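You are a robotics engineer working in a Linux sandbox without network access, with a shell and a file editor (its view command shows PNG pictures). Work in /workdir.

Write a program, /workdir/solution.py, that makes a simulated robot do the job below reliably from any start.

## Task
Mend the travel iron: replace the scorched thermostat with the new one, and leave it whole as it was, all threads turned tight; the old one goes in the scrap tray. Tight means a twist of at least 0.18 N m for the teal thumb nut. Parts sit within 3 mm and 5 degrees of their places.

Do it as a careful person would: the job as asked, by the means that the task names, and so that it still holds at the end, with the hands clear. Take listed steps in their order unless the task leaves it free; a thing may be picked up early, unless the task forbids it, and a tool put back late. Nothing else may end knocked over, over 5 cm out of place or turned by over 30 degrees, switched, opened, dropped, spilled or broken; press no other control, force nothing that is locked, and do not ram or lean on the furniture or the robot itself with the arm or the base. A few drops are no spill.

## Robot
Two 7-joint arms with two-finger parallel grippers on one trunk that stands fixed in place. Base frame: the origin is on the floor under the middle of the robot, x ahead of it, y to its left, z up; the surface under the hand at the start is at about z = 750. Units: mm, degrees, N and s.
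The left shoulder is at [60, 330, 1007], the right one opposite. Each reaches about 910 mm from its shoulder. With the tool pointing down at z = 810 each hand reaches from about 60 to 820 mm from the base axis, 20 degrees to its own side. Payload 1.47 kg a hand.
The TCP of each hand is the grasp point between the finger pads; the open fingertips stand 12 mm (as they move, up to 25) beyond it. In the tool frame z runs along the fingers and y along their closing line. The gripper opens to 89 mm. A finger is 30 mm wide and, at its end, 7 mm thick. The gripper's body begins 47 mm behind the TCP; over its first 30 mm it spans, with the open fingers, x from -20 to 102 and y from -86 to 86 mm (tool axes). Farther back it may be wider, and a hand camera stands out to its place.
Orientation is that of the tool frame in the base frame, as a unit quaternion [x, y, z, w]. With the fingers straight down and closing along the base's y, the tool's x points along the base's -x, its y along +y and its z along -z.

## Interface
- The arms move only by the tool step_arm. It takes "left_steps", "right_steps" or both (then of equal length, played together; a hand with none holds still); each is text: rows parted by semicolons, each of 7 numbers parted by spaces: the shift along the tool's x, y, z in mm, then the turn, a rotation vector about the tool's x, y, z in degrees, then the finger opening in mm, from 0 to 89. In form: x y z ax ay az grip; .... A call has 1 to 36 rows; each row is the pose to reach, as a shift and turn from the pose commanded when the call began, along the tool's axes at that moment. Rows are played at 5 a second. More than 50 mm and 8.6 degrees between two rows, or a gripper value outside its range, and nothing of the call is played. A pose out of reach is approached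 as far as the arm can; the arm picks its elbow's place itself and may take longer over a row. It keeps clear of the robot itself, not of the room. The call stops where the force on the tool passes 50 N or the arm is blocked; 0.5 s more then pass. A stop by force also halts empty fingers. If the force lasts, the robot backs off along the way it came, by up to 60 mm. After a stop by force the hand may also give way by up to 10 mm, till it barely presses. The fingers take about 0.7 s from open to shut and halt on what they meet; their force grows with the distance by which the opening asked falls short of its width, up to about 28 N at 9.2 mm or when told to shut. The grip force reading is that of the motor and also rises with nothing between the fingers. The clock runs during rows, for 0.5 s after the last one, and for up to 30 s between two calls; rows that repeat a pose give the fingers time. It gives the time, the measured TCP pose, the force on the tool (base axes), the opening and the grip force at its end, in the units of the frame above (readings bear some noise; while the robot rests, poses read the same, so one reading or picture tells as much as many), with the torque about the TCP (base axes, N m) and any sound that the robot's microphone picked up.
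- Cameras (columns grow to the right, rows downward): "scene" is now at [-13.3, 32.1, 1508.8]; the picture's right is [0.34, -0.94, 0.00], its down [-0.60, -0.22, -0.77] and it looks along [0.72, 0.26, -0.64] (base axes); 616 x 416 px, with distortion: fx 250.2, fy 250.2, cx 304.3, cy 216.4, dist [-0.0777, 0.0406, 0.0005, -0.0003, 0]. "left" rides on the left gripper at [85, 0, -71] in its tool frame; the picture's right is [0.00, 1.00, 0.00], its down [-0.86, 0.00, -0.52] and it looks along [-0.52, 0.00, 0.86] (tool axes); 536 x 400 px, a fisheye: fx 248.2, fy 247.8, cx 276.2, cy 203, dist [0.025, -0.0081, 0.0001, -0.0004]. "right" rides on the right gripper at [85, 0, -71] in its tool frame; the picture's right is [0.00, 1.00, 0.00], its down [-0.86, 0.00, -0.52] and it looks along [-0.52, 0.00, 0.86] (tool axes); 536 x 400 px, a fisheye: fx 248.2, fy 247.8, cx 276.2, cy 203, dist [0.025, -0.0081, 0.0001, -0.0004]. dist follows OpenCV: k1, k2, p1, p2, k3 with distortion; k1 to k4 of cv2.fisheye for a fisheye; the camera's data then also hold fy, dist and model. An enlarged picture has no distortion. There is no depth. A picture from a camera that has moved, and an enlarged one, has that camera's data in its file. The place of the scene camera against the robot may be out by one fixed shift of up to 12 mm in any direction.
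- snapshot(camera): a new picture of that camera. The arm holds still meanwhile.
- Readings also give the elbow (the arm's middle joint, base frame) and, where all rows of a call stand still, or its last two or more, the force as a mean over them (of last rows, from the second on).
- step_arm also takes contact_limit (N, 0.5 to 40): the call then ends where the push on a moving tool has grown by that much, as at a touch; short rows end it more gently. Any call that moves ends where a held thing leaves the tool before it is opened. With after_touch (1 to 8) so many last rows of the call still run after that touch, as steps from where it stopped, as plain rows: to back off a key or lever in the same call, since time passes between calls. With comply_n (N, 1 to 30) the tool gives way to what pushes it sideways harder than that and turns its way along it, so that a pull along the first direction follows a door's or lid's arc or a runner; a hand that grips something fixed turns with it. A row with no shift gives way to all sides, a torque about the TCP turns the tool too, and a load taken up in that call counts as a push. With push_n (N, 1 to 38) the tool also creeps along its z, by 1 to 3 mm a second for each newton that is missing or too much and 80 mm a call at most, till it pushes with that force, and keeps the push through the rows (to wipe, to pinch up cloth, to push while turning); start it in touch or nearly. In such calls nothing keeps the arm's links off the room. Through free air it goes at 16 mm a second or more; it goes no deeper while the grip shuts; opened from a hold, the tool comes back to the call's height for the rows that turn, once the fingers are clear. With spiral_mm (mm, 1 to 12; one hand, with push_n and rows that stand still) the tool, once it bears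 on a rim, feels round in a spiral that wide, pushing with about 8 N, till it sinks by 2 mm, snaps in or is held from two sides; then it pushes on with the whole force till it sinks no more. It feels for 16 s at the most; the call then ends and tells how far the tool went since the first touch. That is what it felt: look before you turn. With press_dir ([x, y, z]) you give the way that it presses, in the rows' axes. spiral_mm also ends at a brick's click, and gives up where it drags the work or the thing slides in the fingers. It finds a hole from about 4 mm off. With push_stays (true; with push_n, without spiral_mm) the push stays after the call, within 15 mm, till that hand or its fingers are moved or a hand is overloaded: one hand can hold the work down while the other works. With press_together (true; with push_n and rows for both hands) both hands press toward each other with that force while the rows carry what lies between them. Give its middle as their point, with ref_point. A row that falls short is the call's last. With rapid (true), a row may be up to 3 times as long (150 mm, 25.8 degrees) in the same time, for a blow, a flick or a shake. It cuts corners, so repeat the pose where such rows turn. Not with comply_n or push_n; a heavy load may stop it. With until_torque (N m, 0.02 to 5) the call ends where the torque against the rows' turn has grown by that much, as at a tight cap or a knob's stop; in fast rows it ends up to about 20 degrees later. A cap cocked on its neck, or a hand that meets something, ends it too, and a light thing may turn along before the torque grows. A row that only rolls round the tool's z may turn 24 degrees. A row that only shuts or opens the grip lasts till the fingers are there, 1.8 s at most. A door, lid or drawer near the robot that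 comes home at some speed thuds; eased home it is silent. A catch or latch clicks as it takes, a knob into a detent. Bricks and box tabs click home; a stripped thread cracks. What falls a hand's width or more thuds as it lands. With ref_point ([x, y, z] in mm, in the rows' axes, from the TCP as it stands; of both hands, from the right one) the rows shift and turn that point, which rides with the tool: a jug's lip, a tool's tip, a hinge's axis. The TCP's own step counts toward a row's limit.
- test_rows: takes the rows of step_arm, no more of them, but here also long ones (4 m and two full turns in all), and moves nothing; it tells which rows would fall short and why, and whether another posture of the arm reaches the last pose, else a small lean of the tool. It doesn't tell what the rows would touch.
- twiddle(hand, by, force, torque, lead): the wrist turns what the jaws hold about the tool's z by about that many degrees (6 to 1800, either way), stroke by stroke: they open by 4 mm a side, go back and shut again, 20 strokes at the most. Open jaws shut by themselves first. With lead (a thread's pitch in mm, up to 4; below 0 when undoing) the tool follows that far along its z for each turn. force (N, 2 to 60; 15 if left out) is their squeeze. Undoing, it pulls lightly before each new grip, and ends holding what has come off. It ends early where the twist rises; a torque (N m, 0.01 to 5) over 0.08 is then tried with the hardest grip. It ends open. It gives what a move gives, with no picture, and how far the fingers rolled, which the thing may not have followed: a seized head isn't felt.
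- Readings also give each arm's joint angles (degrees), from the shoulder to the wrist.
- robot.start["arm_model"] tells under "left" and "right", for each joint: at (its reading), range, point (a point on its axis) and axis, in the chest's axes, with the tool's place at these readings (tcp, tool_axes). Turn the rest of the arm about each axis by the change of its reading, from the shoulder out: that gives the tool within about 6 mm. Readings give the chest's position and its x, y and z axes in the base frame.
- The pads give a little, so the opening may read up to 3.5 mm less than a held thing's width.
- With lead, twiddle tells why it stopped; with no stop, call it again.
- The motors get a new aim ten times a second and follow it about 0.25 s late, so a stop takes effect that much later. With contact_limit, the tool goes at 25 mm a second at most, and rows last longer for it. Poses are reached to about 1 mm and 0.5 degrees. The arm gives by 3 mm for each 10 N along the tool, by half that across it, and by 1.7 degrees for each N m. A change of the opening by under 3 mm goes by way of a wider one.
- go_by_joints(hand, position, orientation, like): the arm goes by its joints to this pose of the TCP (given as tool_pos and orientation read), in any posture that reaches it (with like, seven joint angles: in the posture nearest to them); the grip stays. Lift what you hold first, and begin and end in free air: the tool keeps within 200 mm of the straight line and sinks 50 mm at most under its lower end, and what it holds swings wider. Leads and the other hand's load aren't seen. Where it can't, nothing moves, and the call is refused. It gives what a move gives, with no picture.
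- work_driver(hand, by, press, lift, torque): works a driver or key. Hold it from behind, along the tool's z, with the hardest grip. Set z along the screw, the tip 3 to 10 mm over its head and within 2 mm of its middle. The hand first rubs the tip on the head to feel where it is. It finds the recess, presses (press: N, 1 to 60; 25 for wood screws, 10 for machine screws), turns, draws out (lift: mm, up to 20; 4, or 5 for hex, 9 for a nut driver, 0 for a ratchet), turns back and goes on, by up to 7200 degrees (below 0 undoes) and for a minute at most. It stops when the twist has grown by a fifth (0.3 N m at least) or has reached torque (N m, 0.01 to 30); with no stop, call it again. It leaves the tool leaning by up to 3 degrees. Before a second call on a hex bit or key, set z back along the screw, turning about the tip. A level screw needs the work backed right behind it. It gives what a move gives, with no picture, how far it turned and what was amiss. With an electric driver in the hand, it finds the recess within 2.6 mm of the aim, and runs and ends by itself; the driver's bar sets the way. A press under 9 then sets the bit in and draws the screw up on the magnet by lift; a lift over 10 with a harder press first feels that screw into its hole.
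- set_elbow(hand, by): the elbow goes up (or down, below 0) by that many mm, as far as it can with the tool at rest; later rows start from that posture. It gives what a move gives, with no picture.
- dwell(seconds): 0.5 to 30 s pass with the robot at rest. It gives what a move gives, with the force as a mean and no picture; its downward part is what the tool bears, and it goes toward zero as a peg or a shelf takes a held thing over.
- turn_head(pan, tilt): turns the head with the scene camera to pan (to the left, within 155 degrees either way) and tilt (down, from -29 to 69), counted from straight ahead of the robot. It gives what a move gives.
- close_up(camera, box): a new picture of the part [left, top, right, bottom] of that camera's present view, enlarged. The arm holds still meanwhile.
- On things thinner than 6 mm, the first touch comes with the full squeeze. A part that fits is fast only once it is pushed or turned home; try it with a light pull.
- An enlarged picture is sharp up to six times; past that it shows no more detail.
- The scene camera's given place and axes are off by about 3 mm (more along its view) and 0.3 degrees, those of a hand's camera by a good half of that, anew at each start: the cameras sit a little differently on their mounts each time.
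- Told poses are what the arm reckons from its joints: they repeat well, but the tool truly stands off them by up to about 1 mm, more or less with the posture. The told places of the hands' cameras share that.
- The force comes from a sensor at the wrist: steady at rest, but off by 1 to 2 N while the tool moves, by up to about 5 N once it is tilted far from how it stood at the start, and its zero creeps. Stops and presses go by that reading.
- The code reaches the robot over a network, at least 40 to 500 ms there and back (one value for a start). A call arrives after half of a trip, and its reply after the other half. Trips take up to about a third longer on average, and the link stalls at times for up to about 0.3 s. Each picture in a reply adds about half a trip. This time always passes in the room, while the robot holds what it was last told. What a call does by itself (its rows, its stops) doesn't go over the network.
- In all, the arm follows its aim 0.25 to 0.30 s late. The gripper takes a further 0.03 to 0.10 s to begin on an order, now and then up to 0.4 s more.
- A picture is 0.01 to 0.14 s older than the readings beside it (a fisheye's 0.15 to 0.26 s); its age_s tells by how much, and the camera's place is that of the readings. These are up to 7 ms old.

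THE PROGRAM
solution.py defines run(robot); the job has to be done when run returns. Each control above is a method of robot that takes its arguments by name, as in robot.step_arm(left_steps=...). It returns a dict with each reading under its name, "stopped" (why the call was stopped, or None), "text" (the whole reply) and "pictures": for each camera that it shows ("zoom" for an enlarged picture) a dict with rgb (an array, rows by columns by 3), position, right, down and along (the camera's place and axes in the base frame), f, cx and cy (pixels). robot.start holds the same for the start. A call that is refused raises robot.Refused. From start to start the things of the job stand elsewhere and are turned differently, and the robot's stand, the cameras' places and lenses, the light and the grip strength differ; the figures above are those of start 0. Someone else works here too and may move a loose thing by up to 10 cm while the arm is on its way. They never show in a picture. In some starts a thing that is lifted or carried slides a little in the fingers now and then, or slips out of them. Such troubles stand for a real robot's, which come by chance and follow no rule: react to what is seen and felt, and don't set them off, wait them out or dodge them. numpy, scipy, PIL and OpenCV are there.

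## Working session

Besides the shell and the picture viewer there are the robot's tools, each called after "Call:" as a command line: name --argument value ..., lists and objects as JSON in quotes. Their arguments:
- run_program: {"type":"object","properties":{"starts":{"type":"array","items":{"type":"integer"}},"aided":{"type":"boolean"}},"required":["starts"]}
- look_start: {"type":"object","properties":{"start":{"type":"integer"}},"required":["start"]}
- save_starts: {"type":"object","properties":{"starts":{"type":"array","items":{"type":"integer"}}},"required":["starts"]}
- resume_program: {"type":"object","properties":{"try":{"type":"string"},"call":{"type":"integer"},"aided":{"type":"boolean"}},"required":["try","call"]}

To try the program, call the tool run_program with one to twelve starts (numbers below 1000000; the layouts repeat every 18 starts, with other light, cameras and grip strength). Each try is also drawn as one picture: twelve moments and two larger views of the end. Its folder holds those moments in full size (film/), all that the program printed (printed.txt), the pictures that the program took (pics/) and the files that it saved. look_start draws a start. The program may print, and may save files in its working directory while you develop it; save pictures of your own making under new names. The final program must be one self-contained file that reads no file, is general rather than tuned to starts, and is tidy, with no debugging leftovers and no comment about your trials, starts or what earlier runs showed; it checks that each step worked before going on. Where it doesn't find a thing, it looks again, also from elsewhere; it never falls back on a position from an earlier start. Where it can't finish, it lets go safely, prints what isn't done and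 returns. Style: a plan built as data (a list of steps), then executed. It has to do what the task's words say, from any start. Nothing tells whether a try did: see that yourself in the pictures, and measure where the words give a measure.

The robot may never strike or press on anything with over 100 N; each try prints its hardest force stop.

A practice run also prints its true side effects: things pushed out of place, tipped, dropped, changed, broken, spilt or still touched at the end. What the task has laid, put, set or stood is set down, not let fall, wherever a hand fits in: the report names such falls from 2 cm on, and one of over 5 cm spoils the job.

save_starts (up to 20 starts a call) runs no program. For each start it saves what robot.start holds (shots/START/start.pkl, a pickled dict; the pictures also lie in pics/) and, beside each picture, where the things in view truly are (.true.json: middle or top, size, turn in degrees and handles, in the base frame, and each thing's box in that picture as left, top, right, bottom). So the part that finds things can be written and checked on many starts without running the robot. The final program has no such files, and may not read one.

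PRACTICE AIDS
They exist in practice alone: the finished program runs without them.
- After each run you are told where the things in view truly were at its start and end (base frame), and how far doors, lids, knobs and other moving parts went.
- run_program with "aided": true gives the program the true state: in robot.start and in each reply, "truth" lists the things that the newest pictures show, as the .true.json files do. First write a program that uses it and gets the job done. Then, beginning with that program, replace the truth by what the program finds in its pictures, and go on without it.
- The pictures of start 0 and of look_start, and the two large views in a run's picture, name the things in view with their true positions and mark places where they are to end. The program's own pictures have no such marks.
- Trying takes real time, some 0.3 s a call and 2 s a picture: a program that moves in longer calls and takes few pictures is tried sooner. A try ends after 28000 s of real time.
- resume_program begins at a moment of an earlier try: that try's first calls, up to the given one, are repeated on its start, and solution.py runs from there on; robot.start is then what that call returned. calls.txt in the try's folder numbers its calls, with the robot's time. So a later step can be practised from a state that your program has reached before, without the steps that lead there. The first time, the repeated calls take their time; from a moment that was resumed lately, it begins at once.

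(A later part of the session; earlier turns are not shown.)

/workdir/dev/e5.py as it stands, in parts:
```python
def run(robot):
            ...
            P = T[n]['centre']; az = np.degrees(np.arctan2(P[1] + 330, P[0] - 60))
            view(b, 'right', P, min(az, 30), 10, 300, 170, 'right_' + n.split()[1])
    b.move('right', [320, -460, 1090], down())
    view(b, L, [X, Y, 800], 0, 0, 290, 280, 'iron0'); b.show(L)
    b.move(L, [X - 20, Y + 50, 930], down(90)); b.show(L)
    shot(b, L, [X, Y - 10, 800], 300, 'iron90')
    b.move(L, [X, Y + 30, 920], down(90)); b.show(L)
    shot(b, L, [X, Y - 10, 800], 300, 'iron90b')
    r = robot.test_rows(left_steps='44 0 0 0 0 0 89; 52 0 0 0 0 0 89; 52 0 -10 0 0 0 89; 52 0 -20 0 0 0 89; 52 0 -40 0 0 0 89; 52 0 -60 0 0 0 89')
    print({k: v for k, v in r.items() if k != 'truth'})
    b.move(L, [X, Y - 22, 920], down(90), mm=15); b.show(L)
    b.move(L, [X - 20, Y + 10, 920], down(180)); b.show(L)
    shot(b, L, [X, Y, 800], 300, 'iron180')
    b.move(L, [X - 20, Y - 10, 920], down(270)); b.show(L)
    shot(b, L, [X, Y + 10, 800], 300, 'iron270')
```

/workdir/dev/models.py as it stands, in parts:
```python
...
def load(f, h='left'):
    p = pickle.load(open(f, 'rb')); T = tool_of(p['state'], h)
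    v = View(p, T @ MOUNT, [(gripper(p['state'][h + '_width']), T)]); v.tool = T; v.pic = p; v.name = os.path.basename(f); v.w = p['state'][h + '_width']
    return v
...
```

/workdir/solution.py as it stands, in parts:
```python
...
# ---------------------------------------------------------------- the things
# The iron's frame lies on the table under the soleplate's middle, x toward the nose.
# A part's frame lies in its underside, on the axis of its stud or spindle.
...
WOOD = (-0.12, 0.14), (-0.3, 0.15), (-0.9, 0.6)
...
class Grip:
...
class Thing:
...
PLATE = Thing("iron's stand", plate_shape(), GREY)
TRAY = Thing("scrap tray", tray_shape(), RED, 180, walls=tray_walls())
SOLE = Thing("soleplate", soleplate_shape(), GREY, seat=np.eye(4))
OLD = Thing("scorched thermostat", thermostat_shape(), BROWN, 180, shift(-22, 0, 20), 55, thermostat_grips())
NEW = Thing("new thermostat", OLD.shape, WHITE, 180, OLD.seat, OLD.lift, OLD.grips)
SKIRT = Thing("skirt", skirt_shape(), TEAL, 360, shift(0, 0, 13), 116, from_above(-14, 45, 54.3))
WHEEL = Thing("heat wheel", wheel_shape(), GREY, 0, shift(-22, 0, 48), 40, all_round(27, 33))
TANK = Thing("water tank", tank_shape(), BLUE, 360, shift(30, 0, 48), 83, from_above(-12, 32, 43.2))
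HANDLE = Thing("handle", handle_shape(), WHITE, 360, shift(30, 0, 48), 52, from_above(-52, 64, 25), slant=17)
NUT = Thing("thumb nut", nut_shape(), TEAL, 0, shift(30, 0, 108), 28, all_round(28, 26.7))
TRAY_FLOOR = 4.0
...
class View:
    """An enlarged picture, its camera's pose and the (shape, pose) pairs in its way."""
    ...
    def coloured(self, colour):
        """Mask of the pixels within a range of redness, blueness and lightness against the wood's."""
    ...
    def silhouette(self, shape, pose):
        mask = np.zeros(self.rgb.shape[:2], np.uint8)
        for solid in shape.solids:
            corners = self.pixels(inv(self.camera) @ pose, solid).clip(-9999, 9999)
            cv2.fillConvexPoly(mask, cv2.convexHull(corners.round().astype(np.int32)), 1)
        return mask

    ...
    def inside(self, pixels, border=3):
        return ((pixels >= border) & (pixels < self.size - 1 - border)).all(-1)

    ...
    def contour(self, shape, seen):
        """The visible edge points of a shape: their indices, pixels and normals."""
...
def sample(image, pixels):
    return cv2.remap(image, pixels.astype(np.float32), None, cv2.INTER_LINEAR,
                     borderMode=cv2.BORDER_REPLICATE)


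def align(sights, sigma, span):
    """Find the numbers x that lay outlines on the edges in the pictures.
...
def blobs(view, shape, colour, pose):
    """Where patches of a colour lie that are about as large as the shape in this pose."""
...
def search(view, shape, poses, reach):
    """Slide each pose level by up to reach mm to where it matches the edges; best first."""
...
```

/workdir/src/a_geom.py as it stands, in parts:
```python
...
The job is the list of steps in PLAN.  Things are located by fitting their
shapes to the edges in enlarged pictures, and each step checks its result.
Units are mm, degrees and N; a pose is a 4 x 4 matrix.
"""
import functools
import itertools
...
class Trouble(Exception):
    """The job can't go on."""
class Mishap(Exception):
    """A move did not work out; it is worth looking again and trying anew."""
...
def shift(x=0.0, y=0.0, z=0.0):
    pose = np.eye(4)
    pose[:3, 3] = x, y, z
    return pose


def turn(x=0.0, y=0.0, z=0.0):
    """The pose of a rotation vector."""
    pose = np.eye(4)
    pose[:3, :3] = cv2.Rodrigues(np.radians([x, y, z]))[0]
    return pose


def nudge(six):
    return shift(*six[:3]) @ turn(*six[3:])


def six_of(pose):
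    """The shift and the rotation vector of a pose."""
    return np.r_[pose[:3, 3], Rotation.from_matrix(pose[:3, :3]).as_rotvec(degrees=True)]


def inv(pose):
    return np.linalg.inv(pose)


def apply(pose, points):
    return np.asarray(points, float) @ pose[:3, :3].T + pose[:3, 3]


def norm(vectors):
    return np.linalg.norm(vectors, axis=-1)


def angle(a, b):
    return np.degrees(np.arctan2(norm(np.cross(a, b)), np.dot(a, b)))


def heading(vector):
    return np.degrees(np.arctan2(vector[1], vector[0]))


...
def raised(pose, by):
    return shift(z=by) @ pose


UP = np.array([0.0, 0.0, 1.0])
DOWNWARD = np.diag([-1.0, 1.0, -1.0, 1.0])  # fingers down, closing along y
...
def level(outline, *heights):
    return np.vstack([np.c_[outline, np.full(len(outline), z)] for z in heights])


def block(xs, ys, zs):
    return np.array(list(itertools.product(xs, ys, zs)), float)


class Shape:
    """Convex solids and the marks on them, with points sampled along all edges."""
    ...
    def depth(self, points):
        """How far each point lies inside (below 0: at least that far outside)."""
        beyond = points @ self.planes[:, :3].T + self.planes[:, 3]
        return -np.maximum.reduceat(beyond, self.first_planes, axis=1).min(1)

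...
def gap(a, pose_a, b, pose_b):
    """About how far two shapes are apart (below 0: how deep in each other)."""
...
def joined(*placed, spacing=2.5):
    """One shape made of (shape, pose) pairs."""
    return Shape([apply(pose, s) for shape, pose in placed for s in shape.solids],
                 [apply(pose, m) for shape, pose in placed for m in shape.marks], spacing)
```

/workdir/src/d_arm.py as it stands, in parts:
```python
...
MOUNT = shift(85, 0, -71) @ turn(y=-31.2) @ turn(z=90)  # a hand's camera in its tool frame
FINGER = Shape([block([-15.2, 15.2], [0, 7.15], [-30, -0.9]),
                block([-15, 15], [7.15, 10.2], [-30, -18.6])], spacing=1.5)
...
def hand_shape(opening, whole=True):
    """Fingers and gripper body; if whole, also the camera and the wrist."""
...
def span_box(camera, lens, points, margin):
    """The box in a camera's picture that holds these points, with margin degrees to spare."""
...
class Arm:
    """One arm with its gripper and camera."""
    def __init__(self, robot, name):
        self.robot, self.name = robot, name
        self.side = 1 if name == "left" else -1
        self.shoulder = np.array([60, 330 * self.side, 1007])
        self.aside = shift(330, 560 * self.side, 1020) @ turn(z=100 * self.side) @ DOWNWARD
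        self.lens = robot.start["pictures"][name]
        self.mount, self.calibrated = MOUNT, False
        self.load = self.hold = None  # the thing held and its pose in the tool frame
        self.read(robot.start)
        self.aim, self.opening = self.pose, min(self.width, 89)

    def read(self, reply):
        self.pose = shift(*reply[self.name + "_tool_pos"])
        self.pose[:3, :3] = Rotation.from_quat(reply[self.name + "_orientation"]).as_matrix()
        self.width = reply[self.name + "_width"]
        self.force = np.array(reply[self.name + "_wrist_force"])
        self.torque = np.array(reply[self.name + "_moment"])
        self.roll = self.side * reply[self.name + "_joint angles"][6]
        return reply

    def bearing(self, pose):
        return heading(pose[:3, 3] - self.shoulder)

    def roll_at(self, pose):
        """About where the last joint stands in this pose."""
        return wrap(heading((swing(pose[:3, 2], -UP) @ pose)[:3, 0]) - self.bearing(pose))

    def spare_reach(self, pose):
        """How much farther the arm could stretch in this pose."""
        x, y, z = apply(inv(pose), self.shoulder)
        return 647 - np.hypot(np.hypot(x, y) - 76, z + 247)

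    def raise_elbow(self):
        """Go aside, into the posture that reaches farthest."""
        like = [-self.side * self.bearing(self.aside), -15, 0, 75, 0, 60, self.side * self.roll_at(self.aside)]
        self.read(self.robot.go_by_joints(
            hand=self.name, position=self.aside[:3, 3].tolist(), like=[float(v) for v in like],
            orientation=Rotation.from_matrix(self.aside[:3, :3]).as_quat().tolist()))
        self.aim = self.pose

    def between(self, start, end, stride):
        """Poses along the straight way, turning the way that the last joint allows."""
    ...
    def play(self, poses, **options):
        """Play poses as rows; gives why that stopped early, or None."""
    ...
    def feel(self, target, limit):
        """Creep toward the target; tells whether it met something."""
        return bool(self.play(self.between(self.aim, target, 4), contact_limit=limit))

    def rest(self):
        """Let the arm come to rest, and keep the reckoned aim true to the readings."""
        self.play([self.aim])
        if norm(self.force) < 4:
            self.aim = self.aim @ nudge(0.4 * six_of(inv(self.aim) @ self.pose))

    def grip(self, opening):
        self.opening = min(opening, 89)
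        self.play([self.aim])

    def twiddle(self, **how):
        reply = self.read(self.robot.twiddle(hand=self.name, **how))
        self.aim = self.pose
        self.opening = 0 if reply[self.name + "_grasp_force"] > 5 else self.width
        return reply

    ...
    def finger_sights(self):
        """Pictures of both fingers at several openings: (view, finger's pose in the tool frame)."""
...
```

```bash
cd /workdir && python - <<'E'
s=open('src/d_arm.py').read()
s=s.replace("shift(330, 560 * self.side, 1020) @ turn(z=100 * self.side)","shift(430, 660 * self.side, 1010) @ turn(z=110 * self.side)")
s=s.replace("-15, 0, 75, 0, 60, self.side","10, 0, 105, 0, 65, self.side")
s=s.replace('''as_quat().tolist()))
        self.aim = self.pose''','''as_quat().tolist()))
        self.aim = self.aside''')
s=s.replace('''                self.aim = self.pose
                return reply["stopped"] or "out of reach"''','''                self.reckon(1.0)
                return reply["stopped"] or "out of reach"''')
s=s.replace('''        """Let the arm come to rest, and keep the reckoned aim true to the readings."""
        self.play([self.aim])
        if norm(self.force) < 4:
            self.aim = self.aim @ nudge(0.4 * six_of(inv(self.aim) @ self.pose))
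''','''        self.play([self.aim])
        if norm(self.force) < 5:
            self.reckon(np.clip(norm(self.aim[:3, 3] - self.pose[:3, 3]) - 0.2, 0.2, 1))

    def settle(self, target):
        """Go there as exactly as the arm can."""
        for _ in range(3):
            self.go(target, 10)
            self.rest()
            if norm(self.pose[:3, 3] - target[:3, 3]) < 0.7:
                break
''')
s=s.replace('''    def bearing(self''','''    def reckon(self, share):
        """Rows count from the commanded pose: move the notion of it toward the reading."""
        error = six_of(inv(self.aim) @ self.pose)
        self.aim = self.aim @ nudge(np.r_[error[:3] * share, error[3:] * (norm(error[3:]) > 0.4)])

    def bearing(self''')
s=s.replace('''        self.aim = self.pose
        self.opening = 0 if''','''        self.reckon(1.0)
        self.opening = 0 if''')
open('src/d_arm.py','w').write(s)
E
cat > src/e_bench.py <<'E'


# ---------------------------------------------------------------- what lies where

TABLE_HEIGHT = 750.0
CELL = 5.0  # of the table's map
MAP_X, MAP_Y = np.arange(250, 1100, CELL), np.arange(-500, 800, CELL)
FITS = 0.55  # share of an outline that must lie on edges
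LYING = (4, 4, 0, 0, 0, 6)  # doubt about a thing that lies on something level


class Bench:
    """The poses of the things, the free room between them, and the looking that tells both."""

    def __init__(self, robot):
        self.robot = robot
        self.arms = [Arm(robot, "left"), Arm(robot, "right")]
        self.poses = {}  # of the things that are not in a hand
        self.stack = [SOLE, OLD, SKIRT, WHEEL, TANK, HANDLE, NUT]  # the parts in the iron
        self.table = TABLE_HEIGHT
        self.scene_camera = None
        self.top = None  # map of the table's top
        self.clutter = []  # shapes round whatever else stands there

    # ---- room

    def others(self, *things):
        return [(t.walls or t.shape, pose) for t, pose in self.poses.items() if t not in things]

    def iron(self):
        """The parts that are in the iron now, as one shape."""
        return joined(*[(part.shape, part.seat) for part in self.stack])

    def room(self, shape, pose, *ignored):
        obstacles = self.others(*ignored) + [(c, np.eye(4)) for c in self.clutter]
        return min([60.0] + [gap(shape, pose, *obstacle) for obstacle in obstacles])

    def on_map(self, layer, points):
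        cells = (np.atleast_2d(points)[:, 1::-1] - (MAP_Y[0], MAP_X[0])) / CELL
        return sample(layer, cells[None])[0]

    def free_map(self, thing):
        """For each place on the table, how far it is from any edge and any other thing."""
        free = self.top.copy()
        for shape, pose in self.others(thing) + [(c, np.eye(4)) for c in self.clutter]:
            cells = (apply(pose, shape.corners)[:, 1::-1] - (MAP_Y[0], MAP_X[0])) / CELL
            cv2.fillConvexPoly(free, cv2.convexHull(cells.round().astype(np.int32)), 0)
        inland = cv2.distanceTransform(self.top, cv2.DIST_L2, 5) * CELL - 25
        return np.minimum(cv2.distanceTransform(free, cv2.DIST_L2, 5) * CELL, inland)

    def resting(self, thing, point, attitude):
        """The pose of a thing that lies on the table so, with its middle over the point."""
        x, y, _ = point - apply(attitude, thing.shape.middle)
        return shift(x, y, self.table - apply(attitude, thing.shape.corners)[:, 2].min()) @ attitude

    def travel(self, arm, target):
        """Go to the target by the lowest way that is clear."""
        start, hand = arm.aim, hand_shape(round(arm.width))

        def tightness(tool):
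            room = self.room(hand, tool)
            if arm.load:
                room = min(room, self.room(arm.load.shape, tool @ arm.hold))
            return max(15 - room, 0) + 5 * max(-arm.spare_reach(tool), 0)

        def trouble(way):
            legs = zip([start] + way, way)
            return max(tightness(tool) for a, b in legs for tool in arm.between(a, b, 20))

        heights = np.arange(min(start[2, 3], target[2, 3]), self.table + 380, 25)
        ways = [[target]] + [[raised(start, z - start[2, 3]), raised(target, z - target[2, 3]), target]
                             for z in sorted([*heights, max(start[2, 3], target[2, 3])])]
        bearable, troubles = max(tightness(start), tightness(target)) + 1, []
        for way in ways:
            troubles.append(trouble(way))
            if troubles[-1] <= bearable:
                break
        for stop in ways[int(np.argmin(troubles))]:
            if norm(six_of(inv(arm.aim) @ stop)) > 0.1:
                arm.go(stop, 25 if arm.load else 40)

    def stand_aside(self, arm):
        if norm(arm.aim[:3, 3] - arm.aside[:3, 3]) > 10:
            self.travel(arm, arm.aside)
            arm.raise_elbow()

    def call_in(self, arm):
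        """Give this arm the table to itself, with its camera calibrated."""
        for other in self.arms:
            if other is not arm:
                self.stand_aside(other)
        if not arm.calibrated:
            self.calibrate(arm)

    # ---- pictures

    def scene_view(self, points, *shown):
        box = span_box(self.scene_camera, self.robot.start["pictures"]["scene"], points, 1)
        picture = self.robot.close_up(camera="scene", box=box)["pictures"]["zoom"]
        return View(picture, self.scene_camera, self.others(*shown))

    def overview(self):
        return self.scene_view(block([330, 1000], [-430, 680], [self.table]))

    def vantages(self, arm, point, distance, yaws):
        """Tool poses from which the arm's camera sees the point past the fingers."""
        gaze = MOUNT[:3, 3] + distance * apply(turn(y=-15), UP)
        outward = heading(point - arm.shoulder)
        for lean, yaw in itertools.product((0, 15, 30), yaws):
            attitude = turn(z=outward) @ turn(y=-lean) @ turn(z=yaw - outward) @ DOWNWARD
            tool = shift(*point - apply(attitude, gaze)) @ attitude
            if arm.spare_reach(tool) > 3 and abs(arm.roll_at(tool)) < 150 and self.room(hand_shape(89), tool) > 15:
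                yield tool

    # ---- the table and the iron

    def chart(self, view):
        """Map the table's top, and put a shape round everything large that is not known."""
        grid = block(MAP_X, MAP_Y, [self.table]).reshape(len(MAP_X), len(MAP_Y), 3)
        pixels = view.pixels(inv(view.camera), grid)
        wood = sample(view.coloured(WOOD).astype(np.uint8), pixels) * view.inside(pixels)
        _, labels, stats, _ = cv2.connectedComponentsWithStats(cv2.morphologyEx(wood, cv2.MORPH_OPEN, np.ones((5, 5))))
        if len(stats) < 2:
            raise Trouble("the table is not in view")
        top = (labels == 1 + stats[1:, cv2.CC_STAT_AREA].argmax()).astype(np.uint8)
        cv2.fillConvexPoly(top, cv2.convexHull(cv2.findNonZero(top)), 1)
        self.top = np.pad(top[1:-1, 1:-1], 1)
        unknown = self.top * (1 - wood)
        for known in self.others():
            unknown[sample(view.silhouette(*known), pixels) > 0] = 0
        unknown = cv2.morphologyEx(unknown, cv2.MORPH_OPEN, np.ones((30, 30)))
        self.clutter = [
            Shape([level(cv2.boxPoints(cv2.minAreaRect(patch))[:, ::-1] * CELL + (MAP_X[0], MAP_Y[0]),
                         self.table, self.table + 280)], spacing=20.0)
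            for patch in cv2.findContours(unknown, cv2.RETR_EXTERNAL, cv2.CHAIN_APPROX_SIMPLE)[0]]

    def spot(self, thing, overview, look_closer, sigma=LYING):
        """The pose of a thing that shows in the overview, or None."""
        attitudes = [turn(z=yaw) @ turn(y=thing.slant) for yaw in range(0, thing.period or 1, 8)]
        reach = 0.7 * thing.shape.radius + 10
        points = blobs(overview, thing.shape, thing.colour, self.resting(thing, np.zeros(3), attitudes[0]))
        points = [p for p in points if self.on_map(self.top, p)[0]
                  and all(c.depth(p[None])[0] < 0 for c in self.clutter)]
        for point in points[:4]:
            view = look_closer(point + block(*[[-1, 1]] * 2, [0]) * (thing.shape.radius + reach / 2))
            guesses = search(view, thing.shape, [self.resting(thing, point, a) for a in attitudes], reach)
            pose, fitting = max((fit([view], thing.shape, guess, sigma, 4) for guess in guesses[:3]),
                                key=lambda result: result[1])
            if fitting > FITS:
                return pose
        return None

    def find_iron(self):
        whole = Thing("iron", joined((PLATE.shape, np.eye(4)), (self.iron(), np.eye(4))), PLATE.colour)
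        for pan, tilt in [(5, 50), (20, 42), (-10, 42)]:
            self.robot.turn_head(pan=pan, tilt=tilt)
            picture = self.robot.snapshot(camera="scene")["pictures"]["scene"]
            self.scene_camera = shift(*picture["position"])
            self.scene_camera[:3, :3] = np.c_[picture["right"], picture["down"], picture["along"]]
            overview = self.overview()
            self.chart(overview)
            self.clutter = []
            pose = self.spot(whole, overview, self.scene_view, (8, 8, 8, 0, 0, 6))
            if pose is not None:
                sink = shift(z=self.table - pose[2, 3])
                self.scene_camera = overview.camera = sink @ self.scene_camera
                self.poses[PLATE] = sink @ pose
                self.place_iron(sink @ pose)
                self.chart(overview)
                return
        raise Trouble("the iron is not to be found")

    def place_iron(self, pose):
        self.poses.update({part: pose @ part.seat for part in self.stack})

    def calibrate(self, arm):
        """Find how a hand's camera sits, from its fingers; the first hand also measures the iron."""
        free = self.free_map(None)
        spots = block(MAP_X[::6], MAP_Y[::6], [self.table])
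        spots = spots[self.on_map(free, spots) > 0.5 * free.max()]
        backdrop = spots[norm(spots - (arm.shoulder + (500, 0, 0))).argmin()]
        self.travel(arm, next(self.vantages(arm, backdrop, 260, [90 * arm.side]), arm.aside))
        fingers = arm.finger_sights()
        first = not any(other.calibrated for other in self.arms)
        views, iron = self.iron_views(arm) if first else [], self.iron()
        plate, mount = self.poses[PLATE], arm.mount

        def solved(x):
            return shift(*x[:3]) @ mount @ turn(*x[3:6]), plate @ nudge(x[6:12]), plate @ nudge(x[6:12] + x[12:18])

        def sights(x):
            camera, stand, sole = solved(x)
            seen = [(view, FINGER, inv(camera) @ finger) for view, finger in fingers]
            for (stand_view, iron_view, tool), error in zip(views, x[18:].reshape(-1, 3)):
                back = inv(shift(*error) @ tool @ camera)
                seen += [(stand_view, PLATE.shape, back @ stand), (iron_view, iron, back @ sole)]
            return seen

        sigma = [1.5, 1, 2.5, 0.3, 0.3, 0.3, 4, 4, 1, 0, 0, 1, 1, 1, 0, 0, 0, 0.5] + [0.35] * 3 * len(views)
        x, fitting = align(sights, sigma, 3)
        if fitting < FITS:
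            raise Mishap(f"the {arm.name} camera does not see what it should")
        arm.mount, stand, sole = solved(x)
        arm.calibrated = True
        if first:
            self.table, self.poses[PLATE] = stand[2, 3], stand
            self.place_iron(sole)
            self.scene_camera = shift(*(stand - plate)[:3, 3]) @ self.scene_camera

    def iron_views(self, arm):
        """Pictures of the iron from several sides: (view of the stand, view of the iron, tool pose)."""
        views, whole = [], joined((PLATE.shape, np.eye(4)), (self.iron(), np.eye(4)))
        for side in (180, 90, 0):
            plate = self.poses[PLATE]
            yaws = heading(plate[:3, 0]) + side + np.array([0, -30, 30])
            tool = next(self.vantages(arm, apply(plate, (0, 0, 50)), 205, yaws), None)
            if tool is None:
                continue
            self.travel(arm, tool)
            view = arm.look(apply(plate, whole.skin), 3, [])
            if not views:
                found, _ = fit([view], whole, search(view, whole, [plate], 25)[0], LYING, 5)
                self.scene_camera = shift(*(found - plate)[:3, 3]) @ self.scene_camera
                self.poses[PLATE] = found
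                self.place_iron(found)
            stand_view = copy.copy(view)
            stand_view.blockers = view.blockers + self.others(PLATE)
            views.append((stand_view, view, arm.pose))
        if not views:
            raise Trouble("the iron is out of reach")
        return views

    def measure_iron(self, arm):
        """Refresh the iron's pose from where the hand is; it may shift a little in its stand."""
        iron, pose = self.iron(), self.poses[SOLE]
        view = arm.look(apply(pose, iron.skin), 3, self.others(*self.stack))
        pose, fitting = fit([view], iron, pose, (2, 2, 0, 0, 0, 1.5), 2.5)
        if fitting < FITS:
            raise Mishap("the iron does not look as it should")
        self.place_iron(pose)
        return view

    # ---- loose things

    def measure(self, arm, thing):
        """Refresh a thing's pose from where the hand is."""
        pose = self.poses[thing]
        view = arm.look(apply(pose, thing.shape.skin), 8, self.others(thing))
        found, fitting = fit([view], thing.shape, pose, (*LYING[:5], 6 * bool(thing.period)), 3)
        if fitting < FITS:
            raise Mishap(f"the {thing.name} is not where it was")
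        self.poses[thing] = found

    def review(self, wanted):
        """Check with the head's camera what lies on the table, and find what is wanted or has moved."""
        for arm in self.arms:
            self.stand_aside(arm)
        missing = [thing for thing in wanted if thing not in self.poses]
        for thing in [t for t in self.poses if t is not PLATE and t not in self.stack]:
            view = self.scene_view(apply(self.poses[thing], thing.shape.skin), thing)
            pose, fitting = fit([view], thing.shape, self.poses[thing], (*LYING[:5], 6 * bool(thing.period)), 4)
            self.poses[thing] = pose
            if fitting < FITS:
                del self.poses[thing]
                missing.append(thing)
        for thing in missing:
            self.find(thing)

    def find(self, thing):
        """Look for a thing with the head's camera, then with the hands' all round the iron."""
        for arm in self.arms:
            self.stand_aside(arm)
        pose = self.spot(thing, self.overview(), self.scene_view)
        places = self.poses[PLATE][:3, 3] + block([110, -130], [0, -200, 200, -400, 400], [0])
        for place in sorted(places, key=lambda p: norm(p - self.poses[PLATE][:3, 3])):
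            if pose is not None:
                break
            ways = ((arm, tool) for arm in sorted(self.arms, key=lambda a: norm(a.shoulder - place)) if not arm.load
                    for tool in self.vantages(arm, place, 270, arm.side * np.array([90, 135, 45, 180])))
            arm, tool = next(ways, (None, None))
            if arm:
                self.call_in(arm)
                self.travel(arm, tool)
                look = functools.partial(arm.look, margin=3, blockers=self.others())
                pose = self.spot(thing, look(place + block([-140, 140], [-140, 140], [0])), look)
        if pose is None:
            raise Trouble(f"the {thing.name} is not to be found")
        self.poses[thing] = pose
E
sed -i 's/^import functools/import copy\nimport functools/' src/a_geom.py
cat > src/f_job.py <<'E'


# ---------------------------------------------------------------- the job

ATTEMPTS = 8  # at one step
SLACK = 14  # by how much the fingers open wider than a part
PITCH = 1.0  # of the nut's thread
TIGHT = 0.3  # N m


class Job(Bench):
    """The steps of the plan."""

    def survey(self):
        for arm in self.arms:
            arm.raise_elbow()
        self.find_iron()
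        self.call_in(self.arms[0])
        self.review([TRAY, NEW])
        self.chart_anew()

    def chart_anew(self):
        for arm in self.arms:
            self.stand_aside(arm)
        self.chart(self.overview())

    def take_off(self, part):
        self.bring(part, self.parking_places, self.set_down)

    def scrap(self, part):
        self.bring(part, self.tray_places, self.set_in_tray)

    def put_on(self, part):
        self.bring(part, self.seats, self.insert)

    def withdraw(self):
        for arm in self.arms:
            self.stand_aside(arm)

    # ---- where a part may go

    def seats(self, part):
        return [self.poses[SOLE] @ part.seat @ turn(z=yaw) for yaw in range(0, 360, part.period or 360)]

    def tray_places(self, part):
        return [self.poses[TRAY] @ shift(x, 0, TRAY_FLOOR) @ turn(z=yaw)
                for x in (0, -15, 15) for yaw in range(0, 360, 30)]

    def free_places(self, part, near, yaws, count):
        """Poses on the table with room all round, nearest to a point first."""
        free = self.free_map(part)
        spots = block(MAP_X[::4], MAP_Y[::4], [self.table])
        spots = spots[self.on_map(free, spots) > 50]
        places, taken = [], []
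        for spot in spots[np.argsort(norm(spots - near))]:
            poses = [self.resting(part, spot, turn(z=yaw) @ turn(y=part.slant)) for yaw in yaws]
            if (all(norm(spot - other) > 50 for other in taken)
                    and self.on_map(free, apply(poses[0], part.shape.skin)).min() > 42):
                places += poses
                taken.append(spot)
                if len(taken) == count:
                    break
        return places

    def parking_places(self, part):
        sole = self.poses[SOLE]
        return self.free_places(part, sole[:3, 3] + (-70, 230, 0), [heading(sole[:3, 0])], 6)

    def relay_places(self, part):
        """Places where a part can be laid down to be taken anew, by either hand."""
        return self.free_places(part, np.array([500, 0, self.table]), range(0, 360, 45), 4)

    # ---- choosing hand and grip

    def rise(self, part, pose):
        """How far over this pose the hand comes in and goes out."""
        seated = norm((inv(self.poses[SOLE] @ part.seat) @ pose)[:3, 3]) < 15
        return part.lift if seated else 60

    def effort(self, arm, part, pose, grip):
        """How awkward it is to hold the part so at this pose; infinite if the arm can't."""
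        tool = pose @ grip.pose
        above = raised(tool, self.rise(part, pose))
        spare = min(arm.spare_reach(tool), arm.spare_reach(above))
        if spare < -2 or abs(arm.roll_at(tool)) > 155:
            return np.inf
        hand = hand_shape(round(grip.width + SLACK))
        room = min(self.room(hand, tool, part), self.room(hand, above, part))
        if min(room, apply(tool, hand.corners)[:, 2].min() - self.table) < 0:
            return np.inf
        usual = self.poses[SOLE] @ DOWNWARD
        return (angle(tool[:3, 2], -UP) / 15 + 10 / (2 + room) + 20 / (5 + spare)
                + angle(tool[:3, 0], usual[:3, 0]) / 180 + self.arms.index(arm))

    def route(self, part, goals, exact):
        """The next leg of the easiest way to a goal: (arm, grip, where to, whether that is the goal)."""
        holder = next((arm for arm in self.arms if arm.load is part), None)
        grasps = list(itertools.product(self.arms, part.grips))
        if holder:
            firsts = [(0.0, holder, Grip(inv(holder.hold), holder.width, self.holds_exactly(holder)))]
        else:
            firsts = [(self.effort(arm, part, self.poses[part], grip), arm, grip) for arm, grip in grasps]

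        def legs(starts, ends, must_be_exact):
            return [(cost + self.effort(arm, part, end, grip) + 0.02 * k, arm, grip, end)
                    for cost, arm, grip in starts if cost < np.inf and grip.exact >= must_be_exact
                    for k, end in enumerate(ends)]

        def easiest(options):
            return min(options, key=lambda option: option[0], default=(np.inf,))

        cost, *leg = easiest(legs(firsts, goals, exact))
        if cost < np.inf:
            return *leg, True
        lasts = [easiest(legs([(0.0, arm, grip)], goals, exact))[:3] for arm, grip in grasps]
        lasts = [last for last in lasts if last[0] < np.inf]
        options = []
        for place in self.relay_places(part):
            onward = min((cost + self.effort(arm, part, place, grip) for cost, arm, grip in lasts), default=np.inf)
            if onward < np.inf:
                options += legs([(cost + onward, arm, grip) for cost, arm, grip in firsts], [place], False)
        cost, *leg = easiest(options)
        if cost == np.inf:
            raise Trouble(f"no hand can take the {part.name} to its place")
        return *leg, False

    def holds_exactly(self, arm):
        errors = [six_of(arm.hold @ grip.pose) for grip in arm.load.grips if grip.exact]
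        return any(norm(e[:3]) < 8 and norm(e[3:5]) < 8 and abs(e[5]) < 20 for e in errors)

    def bring(self, part, places, finish):
        """Take a part to one of its places, by way of the table if no one grip can do it."""
        for _ in range(ATTEMPTS):
            arm, grip, goal, last = self.route(part, places(part), finish == self.insert)
            try:
                self.call_in(arm)
                if arm.load is not part:
                    self.pick(arm, part, grip)
                (finish if last else self.set_down)(arm, goal)
                if last:
                    return
            except Mishap as mishap:
                print(f"Trying again: {mishap}.")
                self.recover(arm, part)
        raise Trouble(f"the {part.name} did not get to its place")

    def recover(self, arm, part):
        raise Trouble("no recovery yet")

    # ---- handling

    def pick(self, arm, part, grip):
        rise = self.rise(part, self.poses[part])
        arm.grip(grip.width + SLACK)
        self.travel(arm, raised(self.poses[part] @ grip.pose, min(rise, 60)))
        self.measure(arm, part)
        target = self.poses[part] @ grip.pose
        arm.settle(raised(target, min(rise, 60)))
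        if arm.feel(target, 6):
            raise Mishap(f"the fingers met something at the {part.name}")
        arm.grip(0)
        if abs(arm.width - grip.width) > 3.5:
            raise Mishap(f"the fingers did not shut on the {part.name}")
        arm.load, arm.hold = part, inv(arm.pose) @ self.poses.pop(part)
        seated = part in self.stack
        if seated and part is NUT:
            self.unscrew(arm)
        if seated:
            self.stack.remove(part)
        if arm.feel(raised(arm.aim, target[2, 3] + rise - arm.aim[2, 3]), 15):
            raise Mishap(f"the {part.name} did not come up")
        self.check_hold(arm)

    def unscrew(self, arm):
        for _ in range(3):
            arm.twiddle(by=-1800, force=30, lead=-PITCH, torque=0.6)
            if arm.opening == 0:
                return
        raise Mishap("the nut did not come off")

    def check_hold(self, arm):
        """Measure how the part sits in the fingers."""
        part = arm.load
        view = arm.look(apply(arm.pose @ arm.hold, part.shape.skin), 6, [])
        sigma = (3, 1, 1.5, 1, 4, 2 * bool(part.period))
        pose, fitting = fit([view], part.shape, arm.pose @ arm.hold, sigma, 2.5, arm.pose)
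        if fitting < FITS:
            raise Mishap(f"the {part.name} is not in the fingers as it was")
        arm.hold = inv(arm.pose) @ pose

    def hover(self, arm, goal):
        """Bring the held part over its goal; gives the tool's pose at the goal."""
        rise = self.rise(arm.load, goal)
        self.travel(arm, raised(goal @ inv(arm.hold), rise))
        self.check_hold(arm)
        arm.settle(raised(goal @ inv(arm.hold), rise))
        return goal @ inv(arm.hold)

    def release(self, arm, pose):
        part, arm.load = arm.load, None
        self.poses[part] = pose
        arm.grip(arm.width + SLACK)
        arm.go(raised(arm.aim, min(self.rise(part, pose), 60)), 15)

    def set_down(self, arm, goal):
        part, target = arm.load, self.hover(arm, goal)
        if not arm.feel(raised(target, -6), 2.5) or arm.pose[2, 3] > target[2, 3] + 5:
            raise Mishap(f"the {part.name} did not come to rest where it should")
        self.release(arm, goal)
        self.measure(arm, part)

    def set_in_tray(self, arm, goal):
        in_tray = inv(self.poses[TRAY]) @ goal
        self.travel(arm, raised(goal @ inv(arm.hold), 60))
        self.measure(arm, TRAY)
        self.set_down(arm, self.poses[TRAY] @ in_tray)

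    def insert(self, arm, goal):
        part, target = arm.load, self.hover(arm, goal)
        arm.feel(raised(target, -4), 3)
        short = arm.pose[2, 3] - target[2, 3]
        if short > (9 if part is NUT else 2.5):
            raise Mishap(f"the {part.name} stuck {short:.1f} mm over its seat")
        if part is NUT:
            self.screw(arm)
        self.stack.append(part)
        self.release(arm, goal)
        self.inspect(arm)

    def inspect(self, arm):
        self.travel(arm, self.poses[SOLE] @ shift(30, 0, 170) @ DOWNWARD)
        arm.grip(89)
        self.measure_iron(arm)

    def screw(self, arm):
        for _ in range(12):
            if arm.twiddle(by=360, force=30, lead=PITCH, torque=TIGHT)["stopped"]:
                return
        raise Mishap("the nut did not get tight")

    def let_go(self):
        pass


PLAN = [
    ("find the iron, the tray and the new thermostat", Job.survey),
    ("unscrew the thumb nut", Job.take_off, NUT),
    ("take off the handle", Job.take_off, HANDLE),
    ("take off the water tank", Job.take_off, TANK),
    ("take off the heat wheel", Job.take_off, WHEEL),
    ("take off the skirt", Job.take_off, SKIRT),
    ("put the scorched thermostat in the scrap tray", Job.scrap, OLD),
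    ("put in the new thermostat", Job.put_on, NEW),
    ("put on the skirt", Job.put_on, SKIRT),
    ("put on the heat wheel", Job.put_on, WHEEL),
    ("put on the water tank", Job.put_on, TANK),
    ("put on the handle", Job.put_on, HANDLE),
    ("screw on the thumb nut", Job.put_on, NUT),
    ("take the hands away", Job.withdraw),
]


def run(robot):
    job = Job(robot)
    for done, (_, step, *arguments) in enumerate(PLAN):
        try:
            step(job, *arguments)
        except (Trouble, Mishap, robot.Refused) as trouble:
            job.let_go()
            print(f"Stopped: {trouble}. Not done: {'; '.join(text for text, *_ in PLAN[done:])}.")
            return
    print("The iron is mended.")
E
python - <<'E'
s=open('/workdir/src/f_job.py').read()
s=s.replace('''        self.bring(part, self.tray_places, self.set_in_tray)
''','''        self.bring(part, self.tray_places, self.set_in_tray)
        self.call_in(self.arms[0])
        self.inspect(self.arms[0])
''')
open('/workdir/src/f_job.py','w').write(s)
E
cat > dev/trace.py <<'E'


# ================================================================ development tracing (not in the final program)
import pickle as _pk, sys as _sys, time as _time, traceback as _tb
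from PIL import Image as _Im
np.set_printoptions(precision=2, suppress=True, linewidth=220)
_S = dict(n=0, clock=0, truth={}, log=None, job=None)
def _log(*a):
    print('[%d %.0f]' % (_S['n'], _S['clock']), *a, file=_S['log'], flush=True)
def _who(k=2):
    f, out = _sys._getframe(k), []
    while f and len(out) < 4:
        if not f.f_code.co_name.startswith(('_', '<')) and f.f_code.co_name not in ('play', 'wrapped', 'call'): out.append(f.f_code.co_name)
        f = f.f_back
    return '<'.join(out)
class _Spy:
    def __init__(s, r): s.r = r; s.start = r.start; s.Refused = r.Refused
    def __getattr__(s, name):
        def call(**kw):
            try: rep = getattr(s.r, name)(**kw)
            except Exception as e:
                _log('REFUSED', name, kw, e); raise
            _S['n'] += 1; _S['clock'] = rep.get('clock', _S['clock'])
            if rep.get('pictures'): _S['truth'] = {t['name']: t for t in rep.get('truth') or [] if 'centre' in t}
            h = kw.get('hand') or ('left' if 'left_steps' in kw else 'right' if 'right_steps' in kw else None)
            if h and h + '_tool_pos' in rep:
                R = Rotation.from_quat(rep[h + '_orientation']).as_matrix()
                extra = [l[:230] for l in rep['text'].split('\n') if not l.startswith(('left', 'right', 'chest', 'head', 'clock')) and 'changed by as much' not in l]
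                _log(' ', _who(), h[0], rep[h + '_tool_pos'], 'yaw %.1f lean %.1f' % (heading(-R[:, 0]), angle(R[:, 2], -UP)), 'F', rep[h + '_wrist_force'], 'M', rep[h + '_moment'], 'w', rep[h + '_width'], 'g', rep[h + '_grasp_force'],
                     'J', np.round(rep[h + '_joint angles']).astype(int).tolist(), {k: v for k, v in kw.items() if k not in ('hand', 'left_steps', 'right_steps', 'position', 'orientation', 'like')} or '', 'STOP' if rep['stopped'] else '', extra or '')
            else: _log(' ', _who(), name, kw)
            return rep
        return call
_THINGS = [PLATE, TRAY, SOLE, OLD, NEW, SKIRT, WHEEL, TANK, HANDLE, NUT]
def _draw(view, items, name):
    im = view.rgb.copy()
    for shape, seen in items:
        for u, v in view.contour(shape, seen)[1].round().astype(int): im[v, u] = (255, 0, 0); im[v, u + 1] = (255, 255, 0)
    _Im.fromarray(im[::-1, ::-1] if im.shape[0] == im.shape[1] else im).save(name + '.jpg', quality=88)
_view_init = View.__init__
def _view(self, picture, camera, blockers=()):
    _view_init(self, picture, camera, blockers); self.n = _S['n']; self.truth = _S['truth']; j = _S['job']
    _pk.dump(dict(picture, rgb=cv2.imencode('.png', picture['rgb'])[1], camera=camera, truth=_S['truth'], who=_who(), table=j.table, poses={t.name: p for t, p in j.poses.items()}, stack=[t.name for t in j.stack],
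                  arms={a.name: dict(pose=a.pose, width=a.width, load=a.load and a.load.name, hold=a.hold, mount=a.mount) for a in j.arms}), open('v%04d.pkl' % self.n, 'wb'))
View.__init__ = _view
_fit = fit
def fit(views, shape, pose, sigma, span=2.0, axes=None):
    found, q = _fit(views, shape, pose, sigma, span, axes)
    names = [t.name for t in _THINGS if t.shape is shape] or ['iron']
    name, mid = names[0].split()[-1], apply(found, shape.middle if names != ['iron'] else SOLE.shape.middle)
    near = [t for n, t in views[0].truth.items() if n.split()[-1] == name.replace('iron', 'soleplate')]
    t = min(near, key=lambda t: norm(mid - t['centre']), default=None)
    _log('FIT', _who(), name, 'q %.2f' % q, 'mid', mid, 'yaw %.1f tilt %.1f' % (heading(found[:3, 0]), angle(found[:3, 2], UP)), 'moved', six_of(inv(pose @ shift(*shape.middle)) @ found @ shift(*shape.middle)), 'ERR %s yaw %s tilt %s' % (mid - t['centre'], t['yaw'], t['tilt']) if t else '')
    if q > getattr(views[0], 'best', {}).get(name, -1):
        views[0].best = dict(getattr(views[0], 'best', {}), **{name: q}); _draw(views[0], [(shape, inv(views[0].camera) @ found)], 'f%04d_%s' % (views[0].n, name))
    return found, q
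def _wrap(cls, name, after):
    fn = getattr(cls, name)
    def wrapped(self, *a, **k):
        t = _time.process_time(); r = fn(self, *a, **k); after(self, r, _time.process_time() - t, *a); return r
    setattr(cls, name, wrapped)
_wrap(Bench, 'calibrate', lambda s, r, t, arm: _log('CAL', arm.name, (arm.mount - MOUNT)[:3, 3], six_of(inv(MOUNT) @ arm.mount)[3:], 'plate', six_of(s.poses[PLATE]), 'sole', six_of(s.poses[SOLE]), 'cpu %.1f' % t))
_wrap(Bench, 'chart', lambda s, r, t, *a: _log('CHART', [c.corners[:4, :2].round().tolist() for c in s.clutter]))
_wrap(Job, 'route', lambda s, r, t, part, *a: _log('ROUTE', part.name, r[0].name, 'grip', six_of(r[1].pose @ DOWNWARD), 'to', six_of(r[2]), r[3], 'cpu %.1f' % t))
_wrap(Job, 'hover', lambda s, r, t, *a: _log('TARGET', r[:3, 3], 'hold', six_of(DOWNWARD @ a[0].hold)))
_minit = Mishap.__init__
def _mishap(self, *a): _minit(self, *a); _log('MISHAP', a)
Mishap.__init__ = _mishap
def _state(j):
    return dict(poses={t.name: p for t, p in j.poses.items()}, stack=[t.name for t in j.stack], clutter=[c.corners for c in j.clutter],
                plain={k: v for k, v in vars(j).items() if k not in ('robot', 'arms', 'poses', 'stack', 'clutter')},
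                arms=[dict(mount=a.mount, calibrated=a.calibrated, aim=a.aim, opening=a.opening, hold=a.hold, load=a.load and a.load.name) for a in j.arms])
def _restore(j, s):
    T = {t.name: t for t in _THINGS}
    vars(j).update(s['plain']); j.poses = {T[n]: p for n, p in s['poses'].items()}; j.stack = [T[n] for n in s['stack']]; j.clutter = [Shape([c], spacing=20.) for c in s['clutter']]
    for a, d in zip(j.arms, s['arms']): vars(a).update(d); a.load = T.get(d['load'])
_run, _RESUME, _STEPS = run, None, slice(None)
def run(robot):
    _S['log'] = open('log.txt', 'w')
    def traced(k, text, step):
        def go(job, *a):
            if _S['job'] is None:
                _S['job'] = job
                if _RESUME:
                    import base64, zlib; st = _pk.loads(zlib.decompress(base64.b64decode(_RESUME))); _restore(job, st); _S['n'] = st['n']
            _log('STEP', k, text); _pk.dump(dict(_state(job), n=_S['n']), open('state%02d.pkl' % k, 'wb'))
            step(job, *a)
        return go
    PLAN[:] = [(text, traced(k, text, step), *a) for k, (text, step, *a) in enumerate(PLAN)][_STEPS]
    try: _run(_Spy(robot))
    except Exception: print(_tb.format_exc()[-1200:])
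E
cat > build.py <<'E'
"""build.py [final | dev | resume RUN STEP [END]] [+extra.py]"""
import sys, glob, base64, zlib, pickle
a = [x for x in sys.argv[1:] if not x.startswith('+')]; extra = [x[1:] for x in sys.argv[1:] if x.startswith('+')]
s = ''.join(open(f).read() for f in sorted(glob.glob('/workdir/src/*.py')))
if a[0] != 'final':
    s += open('/workdir/dev/trace.py').read()
    if a[0] == 'resume':
        b = open('%s/state%02d.pkl' % (a[1], int(a[2])), 'rb').read()
        s += '_RESUME = %r\n_STEPS = slice(%s, %s)\n' % (base64.b64encode(zlib.compress(b)), a[2], a[3] if len(a) > 3 else None)
        print('call', pickle.loads(b)['n'])
    elif len(a) > 1: s += '_STEPS = slice(0, %s)\n' % a[1]
    for f in extra: s += open(f).read()
open('/workdir/solution.py', 'w').write(s); compile(s, 'solution.py', 'exec')
E
python build.py dev && python -m pyflakes solution.py 2>&1 | head; python --version
```

```text
python3.13: No module named pyflakes
Python 3.13.15
```

Call:
run_program --starts '[0,17,9]' --aided true

```text
start 0: the program ran to its end; ended at 247 s after 55 calls; force stops 0; side effects: travel iron nut is still touched; picture: runs/011_start0/film.png
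truly, at the start (base frame, mm): new thermostat middle [461.0, -129.0, 770.0], turned 174.0 degrees; teal iron skirt middle [643.0, 152.0, 780.0], turned -90.0 degrees; grey heat wheel middle [643.0, 130.0, 805.0], turned -90.0 degrees; blue water tank middle [643.0, 193.0, 814.0], turned -90.0 degrees; white iron handle middle [643.0, 133.0, 828.0], turned -90.0 degrees; teal thumb nut middle [643.0, 182.0, 867.0], turned -90.0 degrees; scrap tray top [562.0, -122.0, 754.0], turned -2.0 degrees; scrap tray middle [562.0, -122.0, 762.0], turned -2.0 degrees; iron soleplate middle [643.0, 152.0, 813.0], turned -90.0 degrees
truly, at the end (base frame, mm): new thermostat middle [461.0, -129.0, 770.0], turned 174.0 degrees; teal iron skirt middle [643.0, 154.0, 780.0], turned -90.0 degrees; grey heat wheel middle [643.0, 132.0, 805.0], turned -90.0 degrees; blue water tank middle [643.0, 195.0, 814.0], turned -90.0 degrees; white iron handle middle [643.0, 135.0, 828.0], turned -90.0 degrees; teal thumb nut middle [529.0, 414.0, 760.0], turned 75.0 degrees; scrap tray top [562.0, -122.0, 754.0], turned -2.0 degrees; iron soleplate middle [643.0, 153.0, 813.0], turned -90.0 degrees
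Trying again: the thumb nut did not come to rest where it should.
Stopped: no recovery yet. Not done: unscrew the thumb nut; take off the handle; take off the water tank; take off the heat wheel; take off the skirt; put the scorched thermostat in the scrap tray; put in the new thermostat; put on the skirt; put on the heat wheel; put on the water tank; put on the handle; screw on the thumb nut; take the hands away.

start 17: the program ran to its end; ended at 616 s after 272 calls; force stops 0; side effects: travel iron skirt is still touched; picture: runs/011_start17/film.png
truly, at the start (base frame, mm): new thermostat middle [655.0, 124.0, 770.0], turned 55.0 degrees; teal iron skirt middle [543.0, 102.0, 780.0], turned -90.0 degrees; grey heat wheel middle [543.0, 80.0, 805.0], turned -90.0 degrees; blue water tank middle [543.0, 143.0, 814.0], turned -90.0 degrees; white iron handle middle [543.0, 83.0, 828.0], turned -90.0 degrees; teal thumb nut middle [543.0, 132.0, 867.0], turned -90.0 degrees; scrap tray top [430.0, -183.0, 754.0], turned 139.0 degrees; scrap tray middle [430.0, -183.0, 762.0], turned 139.0 degrees; iron soleplate middle [543.0, 102.0, 813.0], turned -90.0 degrees
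truly, at the end (base frame, mm): new thermostat middle [544.0, 82.0, 790.0], turned 91.0 degrees; teal iron skirt middle [543.0, 105.0, 845.0], turned -89.0 degrees; grey heat wheel middle [391.0, 340.0, 757.0], turned -89.0 degrees; blue water tank middle [411.0, 459.0, 766.0], turned -90.0 degrees; white iron handle middle [551.0, 360.0, 767.0], turned -90.0 degrees; teal thumb nut middle [470.0, 339.0, 759.0], turned 88.0 degrees; scorched thermostat middle [431.0, -184.0, 774.0], turned -131.0 degrees; scrap tray top [430.0, -183.0, 754.0], turned 139.0 degrees; iron soleplate middle [543.0, 104.0, 813.0], turned -89.0 degrees; leaflet middle [793.0, -30.0, 883.0], turned -88.0 degrees; scrap tray middle [430.0, -183.0, 762.0], turned 139.0 degrees
Trying again: the skirt stuck 63.7 mm over its seat.
Stopped: no recovery yet. Not done: put on the skirt; put on the heat wheel; put on the water tank; put on the handle; screw on the thumb nut; take the hands away.

start 9: the program ran to its end; ended at 439 s after 193 calls; force stops 0; side effects: travel iron sole is still touched; picture: runs/011_start9/film.png
truly, at the start (base frame, mm): new thermostat middle [552.0, -85.0, 770.0], turned 171.0 degrees; teal iron skirt middle [693.0, 102.0, 780.0], turned -90.0 degrees; grey heat wheel middle [693.0, 80.0, 805.0], turned -90.0 degrees; white iron handle middle [693.0, 83.0, 828.0], turned -90.0 degrees; teal thumb nut middle [693.0, 132.0, 867.0], turned -90.0 degrees; scrap tray top [813.0, -150.0, 754.0], turned -90.0 degrees
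truly, at the end (base frame, mm): new thermostat middle [552.0, -85.0, 770.0], turned 171.0 degrees; teal iron skirt middle [730.0, 421.0, 768.0], turned -90.0 degrees; grey heat wheel middle [550.0, 199.0, 757.0], turned -90.0 degrees; blue water tank middle [630.0, 500.0, 766.0], turned -89.0 degrees; white iron handle middle [551.0, 340.0, 767.0], turned -90.0 degrees; teal thumb nut middle [630.0, 339.0, 759.0], turned 89.0 degrees; scorched thermostat middle [693.0, 80.0, 790.0], turned -89.0 degrees; scrap tray top [813.0, -150.0, 754.0], turned -90.0 degrees; iron soleplate middle [693.0, 102.0, 813.0], turned -89.0 degrees; leaflet middle [917.0, 194.0, 883.0], turned -86.0 degrees; scrap tray middle [813.0, -150.0, 762.0], turned -90.0 degrees
Trying again: the fingers did not shut on the scorched thermostat.
Stopped: no recovery yet. Not done: put the scorched thermostat in the scrap tray; put in the new thermostat; put on the skirt; put on the heat wheel; put on the water tank; put on the handle; screw on the thumb nut; take the hands away.
```

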